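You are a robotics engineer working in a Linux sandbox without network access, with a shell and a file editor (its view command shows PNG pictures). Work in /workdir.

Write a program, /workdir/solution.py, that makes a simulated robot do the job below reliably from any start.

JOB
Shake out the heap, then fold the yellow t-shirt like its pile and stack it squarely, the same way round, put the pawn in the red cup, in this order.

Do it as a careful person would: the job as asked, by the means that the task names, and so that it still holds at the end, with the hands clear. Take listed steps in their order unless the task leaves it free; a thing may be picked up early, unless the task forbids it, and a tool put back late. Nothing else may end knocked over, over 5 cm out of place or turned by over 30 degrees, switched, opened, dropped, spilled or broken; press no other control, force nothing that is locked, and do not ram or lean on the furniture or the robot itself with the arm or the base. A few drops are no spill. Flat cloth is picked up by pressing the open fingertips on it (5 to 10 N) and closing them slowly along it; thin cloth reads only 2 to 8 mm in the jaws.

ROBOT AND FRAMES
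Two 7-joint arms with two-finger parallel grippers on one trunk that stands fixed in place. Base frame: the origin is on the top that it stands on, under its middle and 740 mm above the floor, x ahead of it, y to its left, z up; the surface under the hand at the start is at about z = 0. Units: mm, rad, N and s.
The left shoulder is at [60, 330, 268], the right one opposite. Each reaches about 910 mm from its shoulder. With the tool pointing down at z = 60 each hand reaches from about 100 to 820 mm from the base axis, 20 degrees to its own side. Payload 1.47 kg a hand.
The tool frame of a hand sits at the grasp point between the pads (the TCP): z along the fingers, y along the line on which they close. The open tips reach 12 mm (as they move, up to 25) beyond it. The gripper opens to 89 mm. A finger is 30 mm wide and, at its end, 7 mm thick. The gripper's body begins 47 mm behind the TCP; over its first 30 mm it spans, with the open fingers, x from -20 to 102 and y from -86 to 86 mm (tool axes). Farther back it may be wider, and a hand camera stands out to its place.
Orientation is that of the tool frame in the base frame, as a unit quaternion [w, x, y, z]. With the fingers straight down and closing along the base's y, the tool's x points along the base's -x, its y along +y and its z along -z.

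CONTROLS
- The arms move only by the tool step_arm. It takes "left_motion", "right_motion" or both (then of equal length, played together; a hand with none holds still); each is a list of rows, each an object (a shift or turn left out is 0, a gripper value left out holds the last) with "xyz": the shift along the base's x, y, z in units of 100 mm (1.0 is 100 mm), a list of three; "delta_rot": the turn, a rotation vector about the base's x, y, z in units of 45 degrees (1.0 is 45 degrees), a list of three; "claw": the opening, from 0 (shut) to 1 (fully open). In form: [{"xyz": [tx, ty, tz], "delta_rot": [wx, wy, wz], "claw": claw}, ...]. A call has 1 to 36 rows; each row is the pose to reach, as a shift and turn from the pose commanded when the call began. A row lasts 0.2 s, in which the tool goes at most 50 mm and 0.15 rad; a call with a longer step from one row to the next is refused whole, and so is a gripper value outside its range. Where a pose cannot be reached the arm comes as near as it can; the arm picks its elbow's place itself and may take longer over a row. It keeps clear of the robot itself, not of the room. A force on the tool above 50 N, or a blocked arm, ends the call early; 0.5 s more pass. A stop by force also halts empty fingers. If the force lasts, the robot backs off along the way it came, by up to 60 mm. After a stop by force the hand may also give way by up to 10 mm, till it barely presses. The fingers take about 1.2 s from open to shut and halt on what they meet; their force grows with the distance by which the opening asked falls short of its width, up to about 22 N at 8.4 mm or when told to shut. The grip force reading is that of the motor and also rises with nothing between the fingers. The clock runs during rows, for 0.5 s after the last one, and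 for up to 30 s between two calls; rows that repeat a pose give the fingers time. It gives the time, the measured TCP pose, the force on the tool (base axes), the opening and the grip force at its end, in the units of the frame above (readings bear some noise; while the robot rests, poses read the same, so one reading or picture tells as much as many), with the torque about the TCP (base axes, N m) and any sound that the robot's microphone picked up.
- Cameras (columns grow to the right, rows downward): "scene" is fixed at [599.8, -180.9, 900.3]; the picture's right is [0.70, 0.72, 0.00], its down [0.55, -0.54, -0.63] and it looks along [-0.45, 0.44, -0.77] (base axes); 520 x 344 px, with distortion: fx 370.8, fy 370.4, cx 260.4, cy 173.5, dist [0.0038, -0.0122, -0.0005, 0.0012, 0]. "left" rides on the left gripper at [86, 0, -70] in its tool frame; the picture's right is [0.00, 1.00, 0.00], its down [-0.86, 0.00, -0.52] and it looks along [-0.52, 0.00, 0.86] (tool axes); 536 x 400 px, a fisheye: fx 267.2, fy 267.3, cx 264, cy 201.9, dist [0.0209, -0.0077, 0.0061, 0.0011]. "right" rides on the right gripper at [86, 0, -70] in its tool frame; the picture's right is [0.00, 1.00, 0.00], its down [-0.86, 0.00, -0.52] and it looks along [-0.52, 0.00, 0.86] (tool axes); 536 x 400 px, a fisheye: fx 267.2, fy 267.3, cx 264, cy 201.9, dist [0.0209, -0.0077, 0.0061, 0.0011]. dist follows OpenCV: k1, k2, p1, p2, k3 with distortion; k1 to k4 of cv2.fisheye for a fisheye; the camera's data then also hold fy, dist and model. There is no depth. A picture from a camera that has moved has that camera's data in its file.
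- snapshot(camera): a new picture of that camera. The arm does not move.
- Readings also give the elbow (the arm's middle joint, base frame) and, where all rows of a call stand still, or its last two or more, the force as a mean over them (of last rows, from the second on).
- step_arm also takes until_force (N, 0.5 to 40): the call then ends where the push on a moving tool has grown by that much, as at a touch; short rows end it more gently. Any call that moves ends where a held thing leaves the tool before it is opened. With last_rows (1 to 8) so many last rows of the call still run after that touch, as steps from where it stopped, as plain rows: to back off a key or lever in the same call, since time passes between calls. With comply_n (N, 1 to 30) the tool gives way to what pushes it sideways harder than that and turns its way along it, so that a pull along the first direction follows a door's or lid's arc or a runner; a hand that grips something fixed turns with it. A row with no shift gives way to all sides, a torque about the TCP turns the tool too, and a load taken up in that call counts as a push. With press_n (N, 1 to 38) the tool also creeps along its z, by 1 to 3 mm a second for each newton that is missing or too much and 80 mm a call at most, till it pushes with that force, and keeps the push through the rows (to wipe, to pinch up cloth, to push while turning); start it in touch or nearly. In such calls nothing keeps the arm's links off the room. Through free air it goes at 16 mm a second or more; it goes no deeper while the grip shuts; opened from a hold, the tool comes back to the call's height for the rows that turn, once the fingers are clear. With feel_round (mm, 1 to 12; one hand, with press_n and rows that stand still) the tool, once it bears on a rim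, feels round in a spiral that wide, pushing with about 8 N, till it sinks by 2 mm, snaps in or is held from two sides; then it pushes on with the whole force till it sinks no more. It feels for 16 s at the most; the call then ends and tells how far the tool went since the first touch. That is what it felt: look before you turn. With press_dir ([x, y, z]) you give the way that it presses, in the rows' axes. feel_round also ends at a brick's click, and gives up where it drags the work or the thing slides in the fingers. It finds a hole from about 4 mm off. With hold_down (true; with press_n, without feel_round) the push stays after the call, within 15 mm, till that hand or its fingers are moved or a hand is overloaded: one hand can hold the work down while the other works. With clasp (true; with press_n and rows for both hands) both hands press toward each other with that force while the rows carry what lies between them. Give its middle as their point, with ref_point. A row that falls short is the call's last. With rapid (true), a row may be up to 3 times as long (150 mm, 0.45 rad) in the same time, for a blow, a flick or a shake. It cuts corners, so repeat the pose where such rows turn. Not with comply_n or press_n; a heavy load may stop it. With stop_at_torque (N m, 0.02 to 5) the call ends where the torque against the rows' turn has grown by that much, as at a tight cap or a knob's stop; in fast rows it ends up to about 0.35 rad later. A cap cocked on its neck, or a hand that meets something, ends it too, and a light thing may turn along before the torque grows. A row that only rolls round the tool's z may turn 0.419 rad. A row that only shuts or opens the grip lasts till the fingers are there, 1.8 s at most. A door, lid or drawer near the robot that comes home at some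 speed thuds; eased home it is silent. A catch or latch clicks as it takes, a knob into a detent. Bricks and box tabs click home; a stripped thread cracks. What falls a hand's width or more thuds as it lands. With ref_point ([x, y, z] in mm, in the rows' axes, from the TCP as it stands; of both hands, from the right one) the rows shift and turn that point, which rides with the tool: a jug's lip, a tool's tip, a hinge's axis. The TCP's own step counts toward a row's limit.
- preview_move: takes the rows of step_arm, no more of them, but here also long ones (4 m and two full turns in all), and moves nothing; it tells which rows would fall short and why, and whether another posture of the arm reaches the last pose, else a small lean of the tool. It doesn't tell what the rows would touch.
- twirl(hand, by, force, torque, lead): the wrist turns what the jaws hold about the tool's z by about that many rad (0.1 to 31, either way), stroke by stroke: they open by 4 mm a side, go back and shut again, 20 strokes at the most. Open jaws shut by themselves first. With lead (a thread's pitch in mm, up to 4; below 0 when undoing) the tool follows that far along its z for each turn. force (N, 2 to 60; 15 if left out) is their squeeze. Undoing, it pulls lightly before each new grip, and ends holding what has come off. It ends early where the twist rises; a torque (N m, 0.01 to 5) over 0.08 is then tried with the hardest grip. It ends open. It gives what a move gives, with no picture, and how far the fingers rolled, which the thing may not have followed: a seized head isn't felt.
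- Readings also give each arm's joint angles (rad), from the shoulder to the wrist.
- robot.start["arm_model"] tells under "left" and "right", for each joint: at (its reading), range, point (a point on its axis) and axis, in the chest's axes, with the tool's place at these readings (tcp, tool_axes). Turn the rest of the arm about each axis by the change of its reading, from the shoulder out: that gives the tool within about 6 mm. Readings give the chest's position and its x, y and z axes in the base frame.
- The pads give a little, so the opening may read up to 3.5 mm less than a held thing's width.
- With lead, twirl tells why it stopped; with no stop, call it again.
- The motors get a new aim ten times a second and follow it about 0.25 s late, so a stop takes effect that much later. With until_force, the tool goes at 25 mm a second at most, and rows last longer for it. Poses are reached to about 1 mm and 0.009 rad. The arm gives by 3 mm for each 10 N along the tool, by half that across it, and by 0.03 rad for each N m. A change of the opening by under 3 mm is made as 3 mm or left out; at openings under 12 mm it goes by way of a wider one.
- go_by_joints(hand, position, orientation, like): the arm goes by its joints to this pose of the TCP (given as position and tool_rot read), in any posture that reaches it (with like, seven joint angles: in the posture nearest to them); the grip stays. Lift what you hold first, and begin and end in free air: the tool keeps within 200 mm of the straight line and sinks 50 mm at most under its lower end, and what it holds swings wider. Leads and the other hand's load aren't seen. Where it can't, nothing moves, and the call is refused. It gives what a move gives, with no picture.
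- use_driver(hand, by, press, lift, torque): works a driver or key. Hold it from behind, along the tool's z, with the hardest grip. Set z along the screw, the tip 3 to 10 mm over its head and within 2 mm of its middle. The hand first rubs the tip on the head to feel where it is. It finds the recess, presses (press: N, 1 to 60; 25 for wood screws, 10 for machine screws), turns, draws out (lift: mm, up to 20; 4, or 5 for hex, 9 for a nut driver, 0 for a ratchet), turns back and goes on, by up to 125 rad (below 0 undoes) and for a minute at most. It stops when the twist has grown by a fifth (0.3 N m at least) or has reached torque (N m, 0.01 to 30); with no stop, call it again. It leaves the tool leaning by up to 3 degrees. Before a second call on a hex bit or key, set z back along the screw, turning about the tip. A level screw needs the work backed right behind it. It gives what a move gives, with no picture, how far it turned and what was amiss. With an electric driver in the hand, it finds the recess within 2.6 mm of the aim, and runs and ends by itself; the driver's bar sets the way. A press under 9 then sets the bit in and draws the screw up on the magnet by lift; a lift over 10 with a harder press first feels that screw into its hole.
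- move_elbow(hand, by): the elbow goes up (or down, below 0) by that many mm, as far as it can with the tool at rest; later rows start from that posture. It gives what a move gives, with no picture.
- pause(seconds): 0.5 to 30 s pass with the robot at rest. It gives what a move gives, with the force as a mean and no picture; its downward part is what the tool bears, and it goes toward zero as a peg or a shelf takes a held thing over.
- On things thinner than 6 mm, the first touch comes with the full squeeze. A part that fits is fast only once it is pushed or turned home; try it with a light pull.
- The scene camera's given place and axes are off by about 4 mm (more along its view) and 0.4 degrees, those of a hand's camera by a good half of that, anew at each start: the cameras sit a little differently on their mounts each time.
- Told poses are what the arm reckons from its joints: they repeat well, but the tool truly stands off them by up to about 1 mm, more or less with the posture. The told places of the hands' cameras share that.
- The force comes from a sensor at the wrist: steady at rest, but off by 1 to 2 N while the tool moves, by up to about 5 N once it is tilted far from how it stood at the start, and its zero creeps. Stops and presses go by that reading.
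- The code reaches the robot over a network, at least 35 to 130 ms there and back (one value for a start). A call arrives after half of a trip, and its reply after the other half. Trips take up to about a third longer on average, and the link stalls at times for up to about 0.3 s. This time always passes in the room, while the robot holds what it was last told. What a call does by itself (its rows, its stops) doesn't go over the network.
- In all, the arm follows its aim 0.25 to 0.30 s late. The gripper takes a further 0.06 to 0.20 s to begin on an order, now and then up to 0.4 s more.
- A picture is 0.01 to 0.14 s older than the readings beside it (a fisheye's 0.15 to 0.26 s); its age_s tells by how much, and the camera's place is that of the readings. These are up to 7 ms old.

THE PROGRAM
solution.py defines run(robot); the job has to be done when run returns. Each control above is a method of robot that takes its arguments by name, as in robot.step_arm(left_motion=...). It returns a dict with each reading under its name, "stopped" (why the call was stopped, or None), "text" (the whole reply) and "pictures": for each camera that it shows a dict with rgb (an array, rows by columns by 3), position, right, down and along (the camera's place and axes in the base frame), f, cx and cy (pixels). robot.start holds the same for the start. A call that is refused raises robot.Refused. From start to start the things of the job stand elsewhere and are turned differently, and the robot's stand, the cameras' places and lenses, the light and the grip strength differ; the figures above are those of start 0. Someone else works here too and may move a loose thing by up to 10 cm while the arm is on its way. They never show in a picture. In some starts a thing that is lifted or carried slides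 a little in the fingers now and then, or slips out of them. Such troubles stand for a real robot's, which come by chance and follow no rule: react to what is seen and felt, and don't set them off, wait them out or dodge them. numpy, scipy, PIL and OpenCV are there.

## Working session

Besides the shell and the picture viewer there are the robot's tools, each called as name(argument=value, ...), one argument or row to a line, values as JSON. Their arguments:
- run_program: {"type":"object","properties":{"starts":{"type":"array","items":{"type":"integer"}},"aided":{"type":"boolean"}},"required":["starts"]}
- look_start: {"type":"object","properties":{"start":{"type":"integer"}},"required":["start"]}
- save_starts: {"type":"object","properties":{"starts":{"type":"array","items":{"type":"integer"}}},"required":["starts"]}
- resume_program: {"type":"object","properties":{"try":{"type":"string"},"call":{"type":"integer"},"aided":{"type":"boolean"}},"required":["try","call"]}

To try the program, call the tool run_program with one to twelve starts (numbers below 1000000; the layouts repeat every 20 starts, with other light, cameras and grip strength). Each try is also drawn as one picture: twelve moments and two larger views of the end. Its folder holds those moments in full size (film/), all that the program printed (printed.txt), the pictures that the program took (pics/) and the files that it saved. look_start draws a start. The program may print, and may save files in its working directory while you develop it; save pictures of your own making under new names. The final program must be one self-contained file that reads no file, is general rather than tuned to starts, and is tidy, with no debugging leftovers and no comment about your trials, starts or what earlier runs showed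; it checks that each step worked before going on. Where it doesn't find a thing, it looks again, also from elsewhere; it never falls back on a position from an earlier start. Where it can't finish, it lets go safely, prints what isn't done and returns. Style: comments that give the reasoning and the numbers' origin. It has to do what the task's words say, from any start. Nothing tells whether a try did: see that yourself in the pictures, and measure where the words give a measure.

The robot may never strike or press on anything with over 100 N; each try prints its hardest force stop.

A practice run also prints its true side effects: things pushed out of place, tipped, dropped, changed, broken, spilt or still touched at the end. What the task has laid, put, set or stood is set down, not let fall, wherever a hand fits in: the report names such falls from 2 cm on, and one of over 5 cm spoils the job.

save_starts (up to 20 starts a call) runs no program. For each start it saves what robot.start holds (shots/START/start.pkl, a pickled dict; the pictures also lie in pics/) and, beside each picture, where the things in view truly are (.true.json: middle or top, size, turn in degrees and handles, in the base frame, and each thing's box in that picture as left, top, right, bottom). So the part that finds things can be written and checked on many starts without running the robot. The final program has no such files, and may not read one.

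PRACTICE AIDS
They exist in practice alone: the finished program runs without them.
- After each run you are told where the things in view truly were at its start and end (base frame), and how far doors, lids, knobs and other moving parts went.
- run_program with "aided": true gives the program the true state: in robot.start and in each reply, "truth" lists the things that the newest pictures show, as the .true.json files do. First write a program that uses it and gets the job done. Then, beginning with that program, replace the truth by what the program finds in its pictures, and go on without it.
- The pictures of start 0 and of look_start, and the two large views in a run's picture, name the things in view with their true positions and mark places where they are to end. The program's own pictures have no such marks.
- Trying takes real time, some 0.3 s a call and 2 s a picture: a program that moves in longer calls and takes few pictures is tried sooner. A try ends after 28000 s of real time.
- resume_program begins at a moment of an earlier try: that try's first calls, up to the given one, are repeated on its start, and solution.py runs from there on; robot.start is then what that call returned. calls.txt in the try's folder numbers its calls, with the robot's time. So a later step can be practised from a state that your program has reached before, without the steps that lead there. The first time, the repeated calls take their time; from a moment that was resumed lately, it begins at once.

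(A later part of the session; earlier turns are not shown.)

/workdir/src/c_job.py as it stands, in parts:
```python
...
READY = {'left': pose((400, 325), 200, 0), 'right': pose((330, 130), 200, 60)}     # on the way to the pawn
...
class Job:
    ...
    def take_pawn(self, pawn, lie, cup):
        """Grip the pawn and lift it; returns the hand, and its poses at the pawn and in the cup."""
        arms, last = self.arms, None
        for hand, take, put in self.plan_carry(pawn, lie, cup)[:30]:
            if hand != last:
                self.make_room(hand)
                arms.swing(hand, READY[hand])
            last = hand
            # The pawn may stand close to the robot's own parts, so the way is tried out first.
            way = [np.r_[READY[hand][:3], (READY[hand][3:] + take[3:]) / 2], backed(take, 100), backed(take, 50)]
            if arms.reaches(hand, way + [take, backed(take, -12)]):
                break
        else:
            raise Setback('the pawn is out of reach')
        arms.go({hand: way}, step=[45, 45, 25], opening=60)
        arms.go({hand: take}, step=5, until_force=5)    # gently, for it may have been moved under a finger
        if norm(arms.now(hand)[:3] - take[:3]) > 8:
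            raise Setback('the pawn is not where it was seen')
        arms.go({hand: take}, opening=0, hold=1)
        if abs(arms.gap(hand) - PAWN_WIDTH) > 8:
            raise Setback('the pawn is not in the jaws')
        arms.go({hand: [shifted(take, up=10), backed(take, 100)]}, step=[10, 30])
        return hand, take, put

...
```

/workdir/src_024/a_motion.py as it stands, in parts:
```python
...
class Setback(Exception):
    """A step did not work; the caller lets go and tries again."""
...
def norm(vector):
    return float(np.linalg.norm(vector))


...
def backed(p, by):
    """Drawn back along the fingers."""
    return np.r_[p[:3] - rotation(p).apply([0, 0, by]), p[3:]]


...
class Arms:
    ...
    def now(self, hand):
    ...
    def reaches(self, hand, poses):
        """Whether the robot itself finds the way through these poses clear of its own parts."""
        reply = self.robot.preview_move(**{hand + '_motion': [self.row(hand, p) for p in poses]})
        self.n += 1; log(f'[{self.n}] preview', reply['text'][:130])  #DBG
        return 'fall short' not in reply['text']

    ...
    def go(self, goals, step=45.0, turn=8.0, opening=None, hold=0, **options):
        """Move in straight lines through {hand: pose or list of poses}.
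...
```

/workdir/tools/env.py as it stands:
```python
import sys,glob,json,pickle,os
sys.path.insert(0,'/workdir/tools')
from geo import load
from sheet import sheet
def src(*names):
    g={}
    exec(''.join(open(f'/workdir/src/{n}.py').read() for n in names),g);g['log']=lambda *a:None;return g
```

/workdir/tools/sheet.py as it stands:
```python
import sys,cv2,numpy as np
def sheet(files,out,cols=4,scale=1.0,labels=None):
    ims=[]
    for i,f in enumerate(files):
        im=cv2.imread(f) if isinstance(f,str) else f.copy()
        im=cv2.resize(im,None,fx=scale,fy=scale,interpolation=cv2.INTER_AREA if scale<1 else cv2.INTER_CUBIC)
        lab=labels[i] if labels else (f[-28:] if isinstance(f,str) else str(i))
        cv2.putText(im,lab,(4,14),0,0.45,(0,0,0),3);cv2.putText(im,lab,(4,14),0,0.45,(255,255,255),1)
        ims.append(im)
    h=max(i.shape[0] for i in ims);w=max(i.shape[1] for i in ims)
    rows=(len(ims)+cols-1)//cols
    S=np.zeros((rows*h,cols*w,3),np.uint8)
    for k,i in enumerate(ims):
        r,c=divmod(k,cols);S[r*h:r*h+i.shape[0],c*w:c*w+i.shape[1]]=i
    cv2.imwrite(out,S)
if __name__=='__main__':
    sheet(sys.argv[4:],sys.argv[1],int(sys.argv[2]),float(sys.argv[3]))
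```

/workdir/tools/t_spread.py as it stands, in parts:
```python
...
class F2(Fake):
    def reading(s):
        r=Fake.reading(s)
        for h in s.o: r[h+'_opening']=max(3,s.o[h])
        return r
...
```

```bash
cd /workdir; grep -n -A14 "^things" runs/024_start17/log.txt | cut -c1-420 | head -64
```

```text
279:things (array([181.8962963 , 284.13333333]), None) [356, 316]
280-plan 30.14 right [182, 284, 15, 120, -3, 5] [356, 316, 15, 60, 3, 5]
281-plan 34.4 right [182, 284, 16, 120, -6, 10] [356, 316, 16, 60, 6, 10]
282-plan 35.53 right [182, 284, 15, 105, -2, 6] [356, 316, 15, 60, 3, 5]
283-[242] t=467.4 r=2875 swing L[570, 335, 470, 0, 30, 0] F[0, 1, 0] o=88.8 q=[-0.0, -0.3, 0.0, 1.8, 0.0, 1.1, -0.0]  
284-[243] t=469.4 r=2879 swing R[329, 131, 200, 60, 0, 0] F[1, 0, 0] o=88.8 q=[0.8, 0.2, 0.2, 1.8, -0.1, 1.1, 0.0]  
285-[244] preview right hand would fall short: row 4 (row 4: the arm would meet the robot's body; short by 46.0 mm and 0.0 rad; no clear posture rea
286-[245] preview every row is in reach
287-[246] t=472.4 r=2884 take_pawn R[188, 275, 66, 120, -6, 10] F[0, 1, 0] o=60.0 q=[1.0, 0.6, 0.4, 1.8, -0.1, 0.7, -0.7]  
288-[247] t=475.0 r=2888 take_pawn R[183, 282, 24, 120, -6, 10] F[0, 0, 0] o=60.0 q=[1.0, 0.7, 0.4, 1.7, -0.1, 0.6, -0.7]   NOTE right hand out of reach, approached as far as the arm can: row 10 (row 10: the arm would meet the robot's body; short by 5.0 mm and 0.0 rad)
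289-SETBACK the pawn is not where it was seen
290-[248] t=477.0 r=2890 rise R[183, 282, 119, 120, -6, 10] F[0, 0, 0] o=88.8 q=[1.0, 0.5, 0.4, 1.7, -0.1, 0.8, -0.7]  
291-[249] t=479.8 r=2893 put_down L[570, 335, 470, 0, 30, 0] F[0, 1, 0] o=40.0 q=[-0.0, -0.3, 0.0, 1.8, 0.0, 1.1, -0.0] R[183, 282, 120, 120, -6, 10] F[0, 0, 0] o=40.0 q=[1.0, 0.5, 0.4, 1.7, -0.1, 0.8, -0.7]  
292-[250] t=481.4 r=2894 rise L[570, 335, 470, 0, 30, 0] F[0, 1, 0] o=88.8 q=[-0.0, -0.3, 0.0, 1.8, 0.0, 1.1, -0.0] R[183, 282, 120, 120, -6, 10] F[0, 0, 0] o=88.8 q=[1.0, 0.5, 0.4, 1.7, -0.1, 0.8, -0.7]  
293-[251] t=484.2 r=2897 swing R[431, -399, 300, 0, 0, 0] F[0, 0, 0] o=88.8 q=[-0.2, -0.3, -0.0, 2.1, -0.0, 1.4, -0.2]  
--
296:things (array([182.37956204, 284.        ]), None) [356, 316]
297-plan 29.26 right [182, 284, 15, 120, -3, 5] [356, 316, 15, 60, 3, 5]
298-plan 33.99 right [182, 284, 16, 120, -6, 10] [356, 316, 16, 60, 6, 10]
299-plan 34.71 right [182, 284, 15, 105, -2, 6] [356, 316, 15, 60, 3, 5]
300-[254] t=489.0 r=2905 swing L[571, 335, 470, 0, 30, 0] F[0, 1, -1] o=88.8 q=[-0.0, -0.3, 0.0, 1.8, 0.0, 1.1, -0.0]  
301-[255] t=491.2 r=2908 swing R[330, 132, 200, 60, 0, 0] F[0, -1, 0] o=88.8 q=[1.0, 0.2, 0.0, 1.8, -0.0, 1.1, -0.0]  
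302-[256] preview right hand would fall short: row 4 (row 4: the arm would meet the robot's body; short by 38.0 mm and 0.0 rad; no clear posture rea
303-[257] preview every row is in reach
304-[258] t=494.9 r=2913 take_pawn R[189, 274, 65, 120, -6, 10] F[0, 0, 0] o=59.6 q=[1.1, 0.5, 0.2, 1.8, 0.1, 0.7, -0.8]  
305-[259] t=497.8 r=2917 take_pawn R[183, 282, 24, 120, -6, 10] F[0, 0, 0] o=59.6 q=[1.2, 0.6, 0.2, 1.8, 0.0, 0.6, -0.8]   NOTE right hand out of reach, approached as far as the arm can: row 11 (row 11: the arm would meet the robot's body; short by 7.0 mm and 0.0 rad)
306-SETBACK the pawn is not where it was seen
307-[260] t=499.1 r=2918 rise R[183, 282, 119, 120, -6, 10] F[0, 1, -1] o=88.8 q=[1.1, 0.5, 0.2, 1.7, 0.0, 0.8, -0.8]  
308-[261] t=501.1 r=2920 put_down L[570, 335, 470, 0, 30, 0] F[0, 1, 0] o=39.2 q=[-0.0, -0.3, 0.0, 1.8, 0.0, 1.1, -0.0] R[183, 282, 120, 120, -6, 10] F[0, 0, 0] o=40.0 q=[1.1, 0.5, 0.2, 1.7, 0.0, 0.8, -0.8]  
309-[262] t=502.7 r=2921 rise L[570, 335, 470, 0, 30, 0] F[0, 1, 0] o=88.8 q=[-0.0, -0.3, 0.0, 1.8, 0.0, 1.1, -0.0] R[183, 282, 120, 120, -6, 10] F[0, 0, 0] o=88.4 q=[1.1, 0.5, 0.2, 1.7, 0.0, 0.8, -0.8]  
310-[263] t=505.7 r=2924 swing R[431, -399, 300, 0, 0, 0] F[0, 0, 0] o=88.4 q=[-0.2, -0.3, -0.0, 2.1, -0.0, 1.4, -0.2]  
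--
313:things (array([182.20588235, 283.92647059]), None) [356, 316]
314-plan 29.6 right [182, 284, 15, 120, -3, 5] [356, 316, 15, 60, 3, 5]
315-plan 34.18 right [182, 284, 16, 120, -6, 10] [356, 316, 16, 60, 6, 10]
316-plan 34.82 right [182, 284, 15, 105, -2, 6] [356, 316, 15, 60, 3, 5]
317-[266] t=510.4 r=2931 swing L[571, 335, 470, 0, 30, 0] F[0, 1, 0] o=88.8 q=[-0.0, -0.3, 0.0, 1.8, 0.0, 1.1, -0.0]  
318-[267] t=513.3 r=2934 swing R[331, 129, 200, 60, 0, 0] F[0, 0, 0] o=88.4 q=[0.9, 0.2, 0.1, 1.8, -0.0, 1.1, 0.0]  
319-[268] preview right hand would fall short: row 4 (row 4: the arm would meet the robot's body; short by 52.0 mm and 0.0 rad; no clear posture rea
320-[269] preview right hand would fall short: row 4 (row 4: the arm would meet the robot's body; short by 19.0 mm and 0.0 rad; no clear posture rea
321-[270] preview every row is in reach
322-[271] t=516.3 r=2939 take_pawn R[183, 279, 65, 105, -2, 6] F[0, 0, 0] o=59.6 q=[1.1, 0.6, 0.3, 1.7, -0.1, 0.8, -0.4]  
323-[272] t=519.9 r=2943 take_pawn R[183, 284, 15, 105, -2, 6] F[0, 0, 0] o=59.6 q=[1.1, 0.7, 0.3, 1.7, -0.2, 0.7, -0.4]  
324-[273] t=520.9 r=2944 take_pawn R[182, 284, 14, 105, -1, 6] F[0, 0, 0] o=23.6 q=[1.1, 0.7, 0.3, 1.7, -0.2, 0.7, -0.4]  
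325-[274] t=522.7 r=2947 take_pawn R[184, 273, 113, 105, -2, 6] F[0, 0, 0] o=23.6 q=[1.1, 0.5, 0.3, 1.7, -0.1, 0.9, -0.4]  
326-[275] t=524.5 r=2950 peer_at_cup R[331, 274, 143, 60, 3, 5] F[0, 0, 0] o=23.6 q=[1.1, 0.6, 0.1, 1.4, -0.1, 1.1, 0.1]  
327-[276] snap right peer_at_cup {'own_corners': [[452, 165, 58], [504, 64, 49], [356, 57, 50], [359, 63, 55]], 'neck': [456, 117, 56], 'top_z': 76, 'lies_open': 0.32}
```

```bash
cd /workdir; python3 - <<'E'
s=open('src/c_job.py').read()
def rep(a,b):
    global s
    assert s.count(a)==1,(a,s.count(a)); s=s.replace(a,b)
rep("""            # The pawn may stand close to the robot's own parts, so the way is tried out first.
            way = [np.r_[READY[hand][:3], (READY[hand][3:] + take[3:]) / 2], backed(take, 100), backed(take, 50)]
            if arms.reaches(hand, way + [take, backed(take, -12)]):
                break
        else:
            raise Setback('the pawn is out of reach')
        arms.go({hand: way}, step=[45, 45, 25], opening=60)
        arms.go({hand: take}, step=5, until_force=5)    # gently, for it may have been moved under a finger
        if norm(arms.now(hand)[:3] - take[:3]) > 8:
            raise Setback('the pawn is not where it was seen')
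""","""            # The pawn may stand close to the robot's own parts, so the way is tried out first, with a reserve.
            way = [np.r_[READY[hand][:3], (READY[hand][3:] + take[3:]) / 2], backed(take, 100), backed(take, 50)]
            if not arms.reaches(hand, way + [take, backed(take, -12)]):
                continue
            arms.go({hand: way}, step=[45, 45, 25], opening=60)
            arms.go({hand: take}, step=5, until_force=5)    # gently, for it may have been moved under a finger
            if norm(arms.now(hand)[:3] - take[:3]) < 8:
                break
            if arms.reading['stopped']:
                raise Setback('the pawn is not where it was seen')
            arms.go({hand: [backed(take, 100), READY[hand]]})
        else:
            raise Setback('the pawn is out of reach')
""")
open('src/c_job.py','w').write(s)
E
cat > src/v3.py <<'E'
V=dict(limit=400,redo=0,hemv=55,slv=275,s1=7,s2=2,short=24)
VARIANTS={16:dict(redo=1,limit=420)}
E
python3 tools/mk.py src/a_motion.py src/b_vision.py src/v3.py src/c_job.py; python3 -c "import ast;ast.parse(open('solution.py').read())"
```

```text
(no output)
```

run_program(
  starts=[20,26,36,37,33,38,21,27,28,29,30,31],
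  aided=true,
)

```text
start 20: the program ran to its end; ended at 308 s after 162 calls; force stops 0; side effects: none; picture: runs/025_start20/film.png
truly, at the start (base frame, mm): yellow t-shirt middle [369.0, 13.0, 35.0], its own corners (two of the hem, then the upper outer ends) [[468.0, 31.0, 2.0], [381.0, 50.0, 2.0], [291.0, 76.0, 6.0], [407.0, -79.0, 1.0]], the middle of its top edge [273.0, -24.0, 8.0], 22% lying open; pawn middle [217.0, 608.0, 23.0], turned -74.0 degrees; red cup middle [342.0, 625.0, 29.0], turned -106.0 degrees; folded yellow t-shirt middle [399.0, 292.0, 30.0], turned -66.0 degrees
truly, at the end (base frame, mm): yellow t-shirt middle [408.0, 299.0, 54.0], its own corners (two of the hem, then the upper outer ends) [[481.0, 377.0, 44.0], [515.0, 312.0, 58.0], [435.0, 245.0, 50.0], [355.0, 314.0, 48.0]], the middle of its top edge [485.0, 340.0, 46.0], 28% lying open; pawn middle [338.0, 625.0, 27.0], turned -88.0 degrees; red cup middle [342.0, 625.0, 29.0], turned -106.0 degrees; folded green shorts middle [296.0, -337.0, 23.0], turned -89.0 degrees; reel holder middle [310.0, -500.0, 22.0], turned 0.0 degrees; black cord reel middle [402.0, -580.0, 21.0], turned -90.0 degrees; folded green shorts middle [283.0, -347.0, 7.0], turned -91.0 degrees; red cord reel middle [341.0, -580.0, 21.0], turned -90.0 degrees; folded yellow t-shirt middle [399.0, 292.0, 30.0], turned -66.0 degrees; orange cord reel middle [279.0, -580.0, 21.0], turned -90.0 degrees; green shorts middle [574.0, -591.0, 22.0], its own corners (two of the hem, then the upper outer ends) [[551.0, -647.0, 2.0], [557.0, -539.0, 1.0], [580.0, -544.0, 15.0], [602.0, -552.0, 1.0]], the middle of its top edge [559.0, -505.0, 24.0], 28% lying open; folded yellow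 t-shirt middle [396.0, 287.0, 10.0], turned -69.0 degrees; white cord reel middle [217.0, -580.0, 21.0], turned -90.0 degrees

start 26: the program ran to its end; ended at 286 s after 151 calls; force stops 0; side effects: none; picture: runs/025_start26/film.png
truly, at the start (base frame, mm): yellow t-shirt middle [371.0, 7.0, 35.0], its own corners (two of the hem, then the upper outer ends) [[272.0, -11.0, 2.0], [359.0, -30.0, 2.0], [449.0, -56.0, 6.0], [333.0, 99.0, 1.0]], the middle of its top edge [467.0, 44.0, 8.0], 23% lying open; pawn middle [183.0, 604.0, 23.0], turned -109.0 degrees; red cup middle [457.0, 555.0, 29.0], turned -122.0 degrees; folded yellow t-shirt middle [391.0, 278.0, 30.0], turned -68.0 degrees; folded yellow t-shirt middle [387.0, 273.0, 10.0], turned -71.0 degrees
truly, at the end (base frame, mm): yellow t-shirt middle [401.0, 277.0, 55.0], its own corners (two of the hem, then the upper outer ends) [[482.0, 346.0, 63.0], [487.0, 211.0, 45.0], [406.0, 229.0, 50.0], [369.0, 297.0, 47.0]], the middle of its top edge [486.0, 311.0, 57.0], 27% lying open; pawn middle [456.0, 554.0, 27.0], turned -124.0 degrees; red cup middle [457.0, 555.0, 29.0], turned -122.0 degrees; folded yellow t-shirt middle [391.0, 278.0, 30.0], turned -68.0 degrees; folded green shorts middle [296.0, -337.0, 23.0], turned -89.0 degrees; folded yellow t-shirt middle [387.0, 273.0, 10.0], turned -71.0 degrees; reel holder middle [310.0, -500.0, 22.0], turned 0.0 degrees; black cord reel middle [402.0, -580.0, 21.0], turned -90.0 degrees; folded green shorts middle [283.0, -347.0, 7.0], turned -91.0 degrees; red cord reel middle [341.0, -580.0, 21.0], turned -90.0 degrees; orange cord reel middle [279.0, -580.0, 21.0], turned -90.0 degrees; green shorts middle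 [574.0, -591.0, 22.0], its own corners (two of the hem, then the upper outer ends) [[551.0, -647.0, 2.0], [557.0, -539.0, 1.0], [580.0, -544.0, 15.0], [602.0, -552.0, 1.0]], the middle of its top edge [559.0, -505.0, 24.0], 28% lying open; white cord reel middle [217.0, -580.0, 21.0], turned -90.0 degrees

start 36: the program ran to its end; ended at 295 s after 151 calls; force stops 0; side effects: none; picture: runs/025_start36/film.png
truly, at the start (base frame, mm): yellow t-shirt middle [371.0, 7.0, 35.0], its own corners (two of the hem, then the upper outer ends) [[272.0, -11.0, 2.0], [359.0, -30.0, 2.0], [449.0, -56.0, 6.0], [333.0, 99.0, 1.0]], the middle of its top edge [467.0, 44.0, 8.0], 23% lying open; pawn middle [173.0, 604.0, 23.0], turned -95.0 degrees; red cup middle [342.0, 578.0, 29.0], turned -69.0 degrees; folded yellow t-shirt middle [396.0, 312.0, 30.0], turned -97.0 degrees; folded yellow t-shirt middle [389.0, 305.0, 10.0], turned -100.0 degrees
truly, at the end (base frame, mm): yellow t-shirt middle [395.0, 308.0, 55.0], its own corners (two of the hem, then the upper outer ends) [[494.0, 335.0, 58.0], [476.0, 253.0, 52.0], [375.0, 277.0, 56.0], [366.0, 361.0, 46.0]], the middle of its top edge [486.0, 313.0, 56.0], 28% lying open; pawn middle [341.0, 578.0, 27.0], turned -94.0 degrees; red cup middle [342.0, 578.0, 29.0], turned -69.0 degrees; folded yellow t-shirt middle [397.0, 312.0, 30.0], turned -97.0 degrees; folded yellow t-shirt middle [389.0, 305.0, 10.0], turned -100.0 degrees; folded green shorts middle [296.0, -337.0, 23.0], turned -89.0 degrees; reel holder middle [310.0, -500.0, 22.0], turned 0.0 degrees; black cord reel middle [402.0, -580.0, 21.0], turned -90.0 degrees; folded green shorts middle [283.0, -347.0, 7.0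], turned -91.0 degrees; red cord reel middle [341.0, -580.0, 21.0], turned -90.0 degrees; orange cord reel middle [279.0, -580.0, 21.0], turned -90.0 degrees; green shorts middle [574.0, -591.0, 22.0], its own corners (two of the hem, then the upper outer ends) [[551.0, -647.0, 2.0], [557.0, -539.0, 1.0], [580.0, -544.0, 15.0], [602.0, -552.0, 1.0]], the middle of its top edge [559.0, -505.0, 24.0], 28% lying open; white cord reel middle [217.0, -580.0, 21.0], turned -90.0 degrees

start 37: the program ran to its end; ended at 307 s after 161 calls; force stops 0; side effects: none; picture: runs/025_start37/film.png
truly, at the start (base frame, mm): yellow t-shirt middle [319.0, -237.0, 35.0], its own corners (two of the hem, then the upper outer ends) [[418.0, -219.0, 2.0], [331.0, -200.0, 2.0], [241.0, -174.0, 6.0], [357.0, -329.0, 1.0]], the middle of its top edge [223.0, -274.0, 8.0], 22% lying open; pawn middle [184.0, 282.0, 23.0], turned -122.0 degrees; red cup middle [357.0, 314.0, 29.0], turned -74.0 degrees; folded yellow t-shirt middle [376.0, 67.0, 30.0], turned -63.0 degrees; folded yellow t-shirt middle [373.0, 60.0, 10.0], turned -66.0 degrees
truly, at the end (base frame, mm): yellow t-shirt middle [378.0, 64.0, 54.0], its own corners (two of the hem, then the upper outer ends) [[446.0, 130.0, 61.0], [482.0, 74.0, 54.0], [408.0, 4.0, 52.0], [341.0, 106.0, 50.0]], the middle of its top edge [457.0, 110.0, 58.0], 28% lying open; pawn middle [358.0, 315.0, 27.0], turned 178.0 degrees; red cup middle [357.0, 314.0, 29.0], turned -74.0 degrees; folded yellow t-shirt middle [376.0, 67.0, 30.0], turned -63.0 degrees; folded yellow t-shirt middle [373.0, 60.0, 10.0], turned -66.0 degrees

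start 33: the program ran to its end; ended at 318 s after 163 calls; force stops 0; side effects: none; picture: runs/025_start33/film.png
truly, at the start (base frame, mm): yellow t-shirt middle [319.0, -237.0, 35.0], its own corners (two of the hem, then the upper outer ends) [[418.0, -219.0, 2.0], [331.0, -200.0, 2.0], [241.0, -174.0, 6.0], [357.0, -329.0, 1.0]], the middle of its top edge [223.0, -274.0, 8.0], 22% lying open; pawn middle [186.0, 369.0, 23.0], turned -70.0 degrees; red cup middle [410.0, 235.0, 29.0], turned -85.0 degrees; folded yellow t-shirt middle [319.0, -10.0, 30.0], turned -64.0 degrees; folded yellow t-shirt middle [316.0, -17.0, 10.0], turned -67.0 degrees
truly, at the end (base frame, mm): yellow t-shirt middle [325.0, -16.0, 54.0], its own corners (two of the hem, then the upper outer ends) [[400.0, 38.0, 50.0], [424.0, -6.0, 61.0], [321.0, -38.0, 54.0], [273.0, 16.0, 59.0]], the middle of its top edge [394.0, 39.0, 53.0], 28% lying open; pawn middle [413.0, 239.0, 27.0], turned -160.0 degrees; red cup middle [410.0, 235.0, 29.0], turned -85.0 degrees; folded yellow t-shirt middle [319.0, -10.0, 30.0], turned -64.0 degrees; folded yellow t-shirt middle [316.0, -17.0, 10.0], turned -67.0 degrees

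start 38: the program ran to its end; ended at 568 s after 286 calls; force stops 0; side effects: none; picture: runs/025_start38/film.png
truly, at the start (base frame, mm): yellow t-shirt middle [321.0, -243.0, 35.0], its own corners (two of the hem, then the upper outer ends) [[222.0, -261.0, 2.0], [309.0, -280.0, 2.0], [399.0, -306.0, 6.0], [283.0, -151.0, 1.0]], the middle of its top edge [417.0, -206.0, 8.0], 23% lying open; pawn middle [196.0, 256.0, 23.0], turned -109.0 degrees; red cup middle [388.0, 244.0, 29.0], turned -120.0 degrees; folded yellow t-shirt middle [192.0, 108.0, 30.0], turned -94.0 degrees; folded yellow t-shirt middle [186.0, 102.0, 10.0], turned -97.0 degrees
truly, at the end (base frame, mm): yellow t-shirt middle [463.0, -161.0, 5.0], its own corners (two of the hem, then the upper outer ends) [[269.0, -24.0, 6.0], [267.0, -303.0, 13.0], [548.0, -318.0, 1.0], [517.0, -22.0, 1.0]], the middle of its top edge [636.0, -155.0, 2.0], 90% lying open; pawn middle [385.0, 244.0, 27.0], turned -138.0 degrees; red cup middle [388.0, 244.0, 29.0], turned -120.0 degrees; folded yellow t-shirt middle [188.0, 110.0, 30.0], turned -94.0 degrees; folded yellow t-shirt middle [181.0, 103.0, 10.0], turned -97.0 degrees
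Not done: the yellow t-shirt is not neatly stacked on its pile (time).

start 21: the program ran to its end; ended at 303 s after 160 calls; force stops 0; side effects: none; picture: runs/025_start21/film.png
truly, at the start (base frame, mm): yellow t-shirt middle [319.0, -237.0, 35.0], its own corners (two of the hem, then the upper outer ends) [[418.0, -219.0, 2.0], [331.0, -200.0, 2.0], [241.0, -174.0, 6.0], [357.0, -329.0, 1.0]], the middle of its top edge [223.0, -274.0, 8.0], 22% lying open; pawn middle [277.0, 366.0, 23.0], turned -62.0 degrees; red cup middle [367.0, 284.0, 29.0], turned -105.0 degrees; folded yellow t-shirt middle [211.0, 98.0, 30.0], turned -102.0 degrees; folded yellow t-shirt middle [202.0, 92.0, 10.0], turned -104.0 degrees
truly, at the end (base frame, mm): yellow t-shirt middle [208.0, 95.0, 54.0], its own corners (two of the hem, then the upper outer ends) [[312.0, 99.0, 51.0], [266.0, 17.0, 56.0], [209.0, 63.0, 56.0], [231.0, 140.0, 58.0]], the middle of its top edge [292.0, 65.0, 47.0], 28% lying open; pawn middle [366.0, 286.0, 27.0], turned -61.0 degrees; red cup middle [367.0, 284.0, 29.0], turned -105.0 degrees; folded yellow t-shirt middle [211.0, 98.0, 30.0], turned -102.0 degrees; folded yellow t-shirt middle [202.0, 92.0, 10.0], turned -104.0 degrees

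start 27: the program ran to its end; ended at 297 s after 161 calls; force stops 0; side effects: none; picture: runs/025_start27/film.png
truly, at the start (base frame, mm): yellow t-shirt middle [319.0, -237.0, 35.0], its own corners (two of the hem, then the upper outer ends) [[418.0, -219.0, 2.0], [331.0, -200.0, 2.0], [241.0, -174.0, 6.0], [357.0, -329.0, 1.0]], the middle of its top edge [223.0, -274.0, 8.0], 22% lying open; pawn middle [175.0, 244.0, 23.0], turned -78.0 degrees; red cup middle [272.0, 350.0, 29.0], turned -122.0 degrees; folded yellow t-shirt middle [345.0, 107.0, 30.0], turned -78.0 degrees; folded yellow t-shirt middle [340.0, 103.0, 10.0], turned -80.0 degrees
truly, at the end (base frame, mm): yellow t-shirt middle [331.0, 102.0, 55.0], its own corners (two of the hem, then the upper outer ends) [[414.0, 138.0, 59.0], [426.0, 76.0, 59.0], [310.0, 74.0, 49.0], [302.0, 123.0, 46.0]], the middle of its top edge [425.0, 108.0, 69.0], 28% lying open; pawn middle [272.0, 350.0, 27.0], turned -109.0 degrees; red cup middle [272.0, 350.0, 29.0], turned -122.0 degrees; folded yellow t-shirt middle [345.0, 107.0, 30.0], turned -78.0 degrees; folded yellow t-shirt middle [340.0, 103.0, 10.0], turned -80.0 degrees

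start 28: the program ran to its end; ended at 338 s after 184 calls; force stops 0; side effects: none; picture: runs/025_start28/film.png
truly, at the start (base frame, mm): yellow t-shirt middle [319.0, -237.0, 35.0], its own corners (two of the hem, then the upper outer ends) [[418.0, -219.0, 2.0], [331.0, -200.0, 2.0], [241.0, -174.0, 6.0], [357.0, -329.0, 1.0]], the middle of its top edge [223.0, -274.0, 8.0], 22% lying open; pawn middle [161.0, 214.0, 23.0], turned -65.0 degrees; red cup middle [281.0, 384.0, 29.0], turned -64.0 degrees; folded yellow t-shirt middle [257.0, 69.0, 30.0], turned -99.0 degrees; folded yellow t-shirt middle [249.0, 63.0, 10.0], turned -102.0 degrees
truly, at the end (base frame, mm): yellow t-shirt middle [271.0, 68.0, 53.0], its own corners (two of the hem, then the upper outer ends) [[368.0, 101.0, 49.0], [366.0, 8.0, 35.0], [234.0, 49.0, 52.0], [289.0, 101.0, 60.0]], the middle of its top edge [352.0, 55.0, 54.0], 27% lying open; pawn middle [284.0, 386.0, 27.0], turned -108.0 degrees; red cup middle [281.0, 384.0, 29.0], turned -64.0 degrees; folded green shorts middle [246.0, -587.0, 23.0], turned -89.0 degrees; folded green shorts middle [233.0, -597.0, 7.0], turned -91.0 degrees; folded yellow t-shirt middle [257.0, 69.0, 30.0], turned -99.0 degrees; folded yellow t-shirt middle [249.0, 63.0, 10.0], turned -102.0 degrees

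start 29: the program ran to its end; ended at 674 s after 334 calls; force stops 0; side effects: none; picture: runs/025_start29/film.png
truly, at the start (base frame, mm): yellow t-shirt middle [371.0, -193.0, 35.0], its own corners (two of the hem, then the upper outer ends) [[272.0, -211.0, 2.0], [359.0, -230.0, 2.0], [449.0, -256.0, 6.0], [333.0, -101.0, 1.0]], the middle of its top edge [467.0, -156.0, 8.0], 23% lying open; pawn middle [186.0, 430.0, 23.0], turned -53.0 degrees; red cup middle [319.0, 421.0, 29.0], turned -99.0 degrees; folded yellow t-shirt middle [308.0, 105.0, 30.0], turned -103.0 degrees; folded yellow t-shirt middle [298.0, 99.0, 10.0], turned -106.0 degrees
truly, at the end (base frame, mm): yellow t-shirt middle [308.0, 103.0, 55.0], its own corners (two of the hem, then the upper outer ends) [[384.0, 79.0, 51.0], [394.0, 31.0, 60.0], [300.0, 72.0, 55.0], [326.0, 147.0, 54.0]], the middle of its top edge [398.0, 94.0, 53.0], 27% lying open; pawn middle [319.0, 429.0, 27.0], turned -114.0 degrees; red cup middle [319.0, 421.0, 29.0], turned -99.0 degrees; folded yellow t-shirt middle [308.0, 105.0, 30.0], turned -103.0 degrees; folded yellow t-shirt middle [298.0, 99.0, 10.0], turned -106.0 degrees
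Not done: the yellow t-shirt is not neatly stacked on its pile (test).

start 30: the program ran to its end; ended at 548 s after 289 calls; force stops 0; side effects: none; picture: runs/025_start30/film.png
truly, at the start (base frame, mm): yellow t-shirt middle [319.0, -237.0, 35.0], its own corners (two of the hem, then the upper outer ends) [[418.0, -219.0, 2.0], [331.0, -200.0, 2.0], [241.0, -174.0, 6.0], [357.0, -329.0, 1.0]], the middle of its top edge [223.0, -274.0, 8.0], 22% lying open; pawn middle [170.0, 366.0, 23.0], turned -97.0 degrees; red cup middle [354.0, 343.0, 29.0], turned -96.0 degrees; folded yellow t-shirt middle [350.0, 10.0, 30.0], turned -99.0 degrees; folded yellow t-shirt middle [342.0, 4.0, 10.0], turned -101.0 degrees
truly, at the end (base frame, mm): yellow t-shirt middle [513.0, -292.0, 8.0], its own corners (two of the hem, then the upper outer ends) [[359.0, -442.0, 7.0], [332.0, -165.0, 6.0], [578.0, -82.0, 7.0], [528.0, -439.0, 11.0]], the middle of its top edge [531.0, -306.0, 6.0], 67% lying open; pawn middle [347.0, 343.0, 27.0], turned -97.0 degrees; red cup middle [356.0, 342.0, 29.0], turned -96.0 degrees; folded yellow t-shirt middle [350.0, 10.0, 30.0], turned -98.0 degrees; folded yellow t-shirt middle [342.0, 4.0, 10.0], turned -101.0 degrees; folded green shorts middle [246.0, -587.0, 23.0], turned -89.0 degrees; folded green shorts middle [233.0, -597.0, 7.0], turned -91.0 degrees
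Not done: the yellow t-shirt is not neatly stacked on its pile (time).

start 31: the program ran to its end; ended at 262 s after 141 calls; force stops 0; side effects: none; picture: runs/025_start31/film.png
truly, at the start (base frame, mm): yellow t-shirt middle [321.0, -243.0, 35.0], its own corners (two of the hem, then the upper outer ends) [[222.0, -261.0, 2.0], [309.0, -280.0, 2.0], [399.0, -306.0, 6.0], [283.0, -151.0, 1.0]], the middle of its top edge [417.0, -206.0, 8.0], 23% lying open; pawn middle [194.0, 232.0, 23.0], turned -128.0 degrees; red cup middle [344.0, 313.0, 29.0], turned -59.0 degrees; folded yellow t-shirt middle [316.0, 35.0, 30.0], turned -76.0 degrees; folded yellow t-shirt middle [312.0, 30.0, 10.0], turned -79.0 degrees
truly, at the end (base frame, mm): yellow t-shirt middle [304.0, 29.0, 55.0], its own corners (two of the hem, then the upper outer ends) [[381.0, 77.0, 51.0], [398.0, 30.0, 52.0], [320.0, 21.0, 47.0], [272.0, 83.0, 57.0]], the middle of its top edge [403.0, 47.0, 53.0], 27% lying open; pawn middle [342.0, 311.0, 27.0], turned -173.0 degrees; red cup middle [344.0, 313.0, 29.0], turned -59.0 degrees; folded yellow t-shirt middle [316.0, 35.0, 30.0], turned -76.0 degrees; folded yellow t-shirt middle [312.0, 30.0, 10.0], turned -79.0 degrees
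```

```bash
cd /workdir; for s in 20 26 36 37 33 38 21 27 28 29 30 31; do echo "== $s"; grep -E "^(START|spread|packet|left behind|placed|SETBACK|tighten|pick|ROOM|STRAIN|REFUSED)" runs/025_start$s/log.txt | cut -c1-170 | sed 's/^START.*redo/redo/' ; done
```

```text
== 20
redo': 0, 'hemv': 55, 'slv': 275, 's1': 7, 's2': 2, 'short': 24}
spread [] whole [496, 44] -160.87 84.1 172.5 hem area 24912.0 print 12.0
pick 0 [423, -78] [302, 86] [278, -26]
spread ['tips'] whole [493, 92] -75.39 14.49 54.8 hem ([412.0, -80.0], 21, 286, 23.1) area 90612.0 print 636.0
spread ['tips', 'tips'] whole [505, 115] -83.43 20.64 80.81 hem ([382.0, -35.0], -3, 271, 3.9) area 80016.0 print 0.0
spread ['tips', 'tips', 'hem'] whole [318, -51] -0.26 2.45 9.76 hem ([325.0, -52.0], 1, 277, 6.0) area 108556.0 print 0.0
packet [593, -53] 2.44 [191, 192] 0.85
packet [568, -125] 52.35 [186, 189] 0.85
left behind -0.0
placed [-84, -90] [99, 116] [8, 11] 5.31 size [165, 188]
== 26
redo': 0, 'hemv': 55, 'slv': 275, 's1': 7, 's2': 2, 'short': 24}
spread [] whole [253, -23] 21.41 83.93 174.92 hem area 24940.0 print 20.0
pick 0 [321, 104] [468, 52] [444, -60]
spread ['tips'] whole [495, -228] 81.59 17.83 71.23 hem ([371.0, -72.0], 4, 280, 6.5) area 90584.0 print 0.0
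spread ['tips', 'hem'] whole [319, -44] 2.73 3.41 11.76 hem ([328.0, -44.0], 1, 281, 7.5) area 109880.0 print 0.0
tighten 1 50 106.0 18.0
packet [593, -33] 0.0 [196, 196] 0.83
packet [567, -115] 60.95 [193, 196] 0.84
REFUSED left [476, -149, 124, -29, 7, 13]
left behind -0.0
placed [-92, -90] [88, 113] [-4, 19] 4.08 size [166, 188]
== 36
redo': 0, 'hemv': 55, 'slv': 275, 's1': 7, 's2': 2, 'short': 24}
spread [] whole [249, -23] 20.06 82.98 172.03 hem area 25424.0 print 12.0
pick 0 [319, 102] [444, -64] [468, 48]
spread ['tips'] whole [501, -222] 80.72 17.84 86.27 hem ([391.0, -59.0], -8, 283, 6.7) area 84020.0 print 0.0
spread ['tips', 'hem'] whole [321, -45] 1.06 4.18 11.71 hem ([323.0, -48.0], 1, 278, 5.1) area 113296.0 print 0.0
packet [599, -37] 6.12 [199, 209] 0.84
packet [561, -132] 52.82 [191, 200] 0.89
REFUSED left [464, -153, 124, -37, 9, 12]
left behind 11.77
placed [-94, -91] [98, 97] [5, 3] 5.22 size [167, 190]
== 37
redo': 0, 'hemv': 55, 'slv': 275, 's1': 7, 's2': 2, 'short': 24}
spread [] whole [441, -203] -158.75 83.73 174.08 hem area 25144.0 print 20.0
pick 0 [372, -330] [250, -166] [420, -284]
spread ['tips'] whole [449, -84] -75.04 14.53 50.73 hem ([481.0, -396.0], 58, 284, 20.9) area 89972.0 print 600.0
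spread ['tips', 'tips'] whole [442, -70] -81.01 18.69 72.95 hem ([321.0, -232.0], 0, 274, 4.0) area 86764.0 print 0.0
spread ['tips', 'tips', 'hem'] whole [274, -239] 1.14 2.96 8.34 hem ([279.0, -239.0], 1, 281, 4.1) area 111712.0 print 0.0
packet [545, -233] 1.25 [196, 199] 0.86
packet [516, -158] 50.53 [189, 197] 0.87
left behind 7.4
placed [-87, -90] [96, 101] [4, 5] 0.1 size [166, 189]
== 33
redo': 0, 'hemv': 55, 'slv': 275, 's1': 7, 's2': 2, 'short': 24}
spread [] whole [441, -203] -158.84 83.95 174.8 hem area 24904.0 print 12.0
pick 0 [371, -330] [248, -166] [226, -278]
spread ['tips'] whole [449, -160] -77.61 14.86 54.79 hem ([464.0, -470.0], 54, 279, 18.5) area 87408.0 print 660.0
spread ['tips', 'tips'] whole [434, -132] -79.32 19.45 81.49 hem ([328.0, -295.0], 3, 277, 5.7) area 82208.0 print 8.0
spread ['tips', 'tips', 'hem'] whole [265, -306] -0.24 1.96 11.16 hem ([276.0, -307.0], -1, 282, 9.1) area 109800.0 print 0.0
packet [544, -306] 0.0 [194, 194] 0.84
packet [511, -231] 42.4 [188, 192] 0.86
left behind 2.17
placed [-96, -89] [91, 105] [5, 5] 4.4 size [165, 188]
== 38
redo': 0, 'hemv': 55, 'slv': 275, 's1': 7, 's2': 2, 'short': 24}
spread [] whole [198, -274] 21.31 84.32 174.83 hem area 24716.0 print 12.0
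pick 0 [267, -147] [390, -310] [412, -198]
spread ['tips'] whole [431, -3] -79.14 20.05 81.54 hem ([324.0, -170.0], 3, 279, 5.7) area 83380.0 print 0.0
spread ['tips', 'hem'] whole [267, -160] 0.37 3.15 11.31 hem ([271.0, -163.0], 0, 270, 4.7) area 108660.0 print 0.0
tighten 1 230 102.99 14.01
packet [534, -159] -2.54 [200, 207] 0.81
packet [498, -154] 48.01 [196, 203] 0.85
left behind -0.0
placed [-101, -100] [105, 97] [-3, 8] -2.04 size [165, 189]
SETBACK the shirt sticks out over the pile
SETBACK stopped (left hand): the arm was blocked (forearm on something outside); the commanded pose is now the measured one
spread [] whole [417, -304] 64.26 18.57 76.54 hem area 80676.0 print 624.0
pick 1 [320, -219] [612, 28] [578, -350]
spread ['tips'] whole [280, -157] -2.79 6.74 31.64 hem ([301.0, -160.0], 5, 280, 17.5) area 110008.0 print 560.0
spread ['tips', 'tips'] whole [446, -288] 76.19 22.25 73.46 hem ([468.0, 11.0], -59, 269, 22.8) area 72352.0 print 0.0
spread ['tips', 'tips', 'tips'] whole [432, -317] 76.04 19.5 81.44 hem ([328.0, -153.0], -6, 276, 3.1) area 81724.0 print 0.0
SETBACK time
== 21
redo': 0, 'hemv': 55, 'slv': 275, 's1': 7, 's2': 2, 'short': 24}
spread [] whole [441, -207] -159.9 83.99 174.86 hem area 24968.0 print 4.0
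pick 0 [372, -330] [248, -166] [226, -278]
spread ['tips'] whole [452, -39] -76.33 14.4 54.43 hem ([479.0, -347.0], 57, 283, 21.4) area 90468.0 print 552.0
spread ['tips', 'tips'] whole [438, -322] 83.53 18.44 87.96 hem ([314.0, -165.0], -2, 281, 5.9) area 86112.0 print 0.0
spread ['tips', 'tips', 'hem'] whole [268, -184] 0.95 4.69 10.74 hem ([278.0, -186.0], 1, 284, 5.0) area 109864.0 print 0.0
packet [536, -183] -1.17 [200, 195] 0.81
packet [510, -157] 45.0 [194, 196] 0.82
left behind 21.37
placed [-95, -90] [99, 100] [-4, -1] 1.0 size [164, 187]
== 27
redo': 0, 'hemv': 55, 'slv': 275, 's1': 7, 's2': 2, 'short': 24}
spread [] whole [439, -209] -160.13 83.94 174.01 hem area 24960.0 print 12.0
pick 0 [370, -331] [244, -168] [222, -278]
spread ['tips'] whole [455, -58] -81.28 15.47 55.98 hem ([463.0, -362.0], 57, 285, 23.9) area 86796.0 print 656.0
spread ['tips', 'tips'] whole [431, -15] -78.66 19.04 73.3 hem ([315.0, -183.0], 3, 269, 5.7) area 84876.0 print 24.0
spread ['tips', 'tips', 'hem'] whole [269, -187] 0.25 2.69 7.11 hem ([269.0, -186.0], 1, 276, 4.1) area 110904.0 print 0.0
packet [544, -192] -1.22 [196, 200] 0.82
packet [508, -164] 48.47 [193, 200] 0.83
left behind 5.27
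placed [-89, -97] [100, 91] [-3, -11] -5.26 size [165, 189]
== 28
redo': 0, 'hemv': 55, 'slv': 275, 's1': 7, 's2': 2, 'short': 24}
spread [] whole [444, -206] -160.41 83.33 171.97 hem area 25212.0 print 28.0
pick 0 [372, -328] [226, -278] [250, -164]
spread ['tips'] whole [453, -59] -77.28 14.69 57.15 hem ([361.0, -221.0], 18, 269, 18.8) area 89228.0 print 592.0
spread ['tips', 'tips'] whole [452, -59] -85.26 19.94 81.18 hem ([325.0, -209.0], -5, 274, 6.8) area 82328.0 print 0.0
spread ['tips', 'tips', 'hem'] whole [266, -211] -1.16 2.66 9.17 hem ([274.0, -214.0], 0, 280, 7.3) area 110812.0 print 0.0
packet [541, -217] 0.0 [196, 196] 0.81
packet [511, -156] 46.85 [191, 193] 0.83
left behind 2.4
placed [-88, -90] [96, 111] [3, 12] 0.63 size [166, 189]
SETBACK the arms cannot get there
SETBACK the arms cannot get there
== 29
redo': 1, 'hemv': 55, 'slv': 275, 's1': 7, 's2': 2, 'short': 24}
spread [] whole [250, -220] 19.94 84.74 175.82 hem area 24500.0 print 20.0
pick 0 [321, -99] [442, -262] [466, -152]
spread ['tips'] whole [499, -358] 80.78 19.3 89.83 hem ([390.0, -198.0], -6, 281, 6.5) area 81640.0 print 0.0
spread ['tips', 'hem'] whole [319, -182] 0.17 3.25 14.34 hem ([326.0, -183.0], 1, 278, 6.5) area 107288.0 print 0.0
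packet [589, -177] 2.49 [204, 197] 0.82
SETBACK the fold is not neat
spread [] whole [648, -290] 123.34 70.75 147.49 hem area 33480.0 print 0.0
pick 1 [510, -280] [500, -82] [510, -280]
spread ['tips'] whole [522, -336] 67.6 36.51 120.05 hem ([506.0, -288.0], 38, 256, 22.9) area 53440.0 print 0.0
SETBACK stopped in row 2 (left hand): the held thing left the tool; the commanded pose is now the measured one
spread [] whole [630, -343] 174.0 98.51 167.84 hem area 18496.0 print 0.0
pick 2 [502, -403] [404, -326] [484, -412]
spread ['tips'] whole [485, -20] -75.35 15.63 52.74 hem ([409.0, -187.0], 18, 288, 26.0) area 84560.0 print 544.0
spread ['tips', 'tips'] whole [487, -12] -84.41 19.49 77.36 hem ([356.0, -168.0], -1, 268, 3.8) area 84876.0 print 0.0
spread ['tips', 'tips', 'hem'] whole [317, -181] -1.77 2.82 8.4 hem ([320.0, -182.0], -1, 275, 2.7) area 109004.0 print 0.0
packet [595, -185] 0.0 [192, 192] 0.88
packet [560, -157] 45.0 [187, 190] 0.9
left behind 1.57
placed [-90, -89] [90, 103] [9, 4] 2.93 size [164, 187]
SETBACK test
== 30
redo': 0, 'hemv': 55, 'slv': 275, 's1': 7, 's2': 2, 'short': 24}
spread [] whole [445, -207] -160.15 83.37 174.03 hem area 25264.0 print 24.0
pick 0 [375, -330] [250, -166] [228, -278]
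spread ['tips'] whole [462, -124] -80.55 14.84 51.46 hem ([469.0, -435.0], 54, 288, 24.0) area 88268.0 print 640.0
spread ['tips', 'tips'] whole [440, -105] -80.1 19.44 85.39 hem ([328.0, -267.0], 4, 274, 5.5) area 83772.0 print 8.0
spread ['tips', 'tips', 'hem'] whole [275, -265] -1.2 2.67 6.06 hem ([279.0, -269.0], 0, 281, 6.5) area 111152.0 print 0.0
packet [549, -264] 2.2 [201, 199] 0.84
packet [519, -189] 45.0 [197, 200] 0.85
left behind 11.03
placed [-94, -93] [100, 102] [9, 2] 11.68 size [166, 189]
SETBACK the shirt lies askew on the pile
spread ['tips'] whole [475, -448] 69.35 40.81 100.57 hem ([515.0, -334.0], 37, 297, 78.3) area 51864.0 print 236.0
spread ['tips', 'tips'] whole [514, -108] -87.8 39.3 79.89 hem ([596.0, -305.0], 175, 291, 18.7) area 56668.0 print 176.0
spread ['tips', 'tips', 'tips'] whole [459, -448] 69.89 49.85 102.26 hem area 49340.0 print 0.0
pick 1 [584, -100] [490, -468] [584, -100]
spread ['tips'] whole [506, -145] -76.12 30.01 97.7 hem ([458.0, -311.0], 19, 294, 25.9) area 63288.0 print 320.0
SETBACK time
== 31
redo': 0, 'hemv': 55, 'slv': 275, 's1': 7, 's2': 2, 'short': 24}
spread [] whole [196, -273] 19.79 84.08 173.94 hem area 24808.0 print 4.0
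pick 0 [266, -150] [390, -314] [412, -202]
spread ['tips'] whole [454, -406] 81.7 20.75 80.97 hem ([343.0, -253.0], -1, 281, 6.4) area 81276.0 print 0.0
spread ['tips', 'hem'] whole [265, -250] 1.17 3.06 8.49 hem ([267.0, -253.0], 1, 277, 5.3) area 112960.0 print 0.0
packet [539, -244] 1.22 [202, 199] 0.82
packet [502, -178] 45.94 [195, 196] 0.84
left behind 0.43
placed [-101, -98] [95, 92] [-9, 0] -3.32 size [166, 189]
```

```bash
cd /workdir; cat tools/zoom.py | head -30; python3 tools/zoom.py view/placed25.png 4 2 130 $(for s in 20 26 36 37 33 38 21 27 28 29 30 31; do ls runs/025_start$s/v*_placed.png | head -1; done); python3 tools/zoom.py view/packet25.png 4 2 130 $(for s in 20 26 36 37 33 38 21 27 28 29 30 31; do ls runs/025_start$s/v*_packet.png | head -1; done)
```

```text
# zoom.py out cols scale half files... : crops round the picture's yellow middle
import sys,cv2,numpy as np;sys.path.insert(0,'/workdir/tools')
from sheet import sheet
from geo import load
from env import src
g=src('a_motion','b_vision')
ims=[];h=int(sys.argv[4])
for f in sys.argv[5:]:
    p=load(f);t=p.get('truth');c=g['project'](p,t['centre']).astype(int) if t else np.array([268,120])
    im=cv2.copyMakeBorder(cv2.imread(f),h,h,h,h,0);ims.append(im[c[1]:c[1]+2*h,c[0]:c[0]+2*h])
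sheet(ims,sys.argv[1],int(sys.argv[2]),float(sys.argv[3]),[f.replace('runs/','')[:-4] for f in sys.argv[5:]])
```

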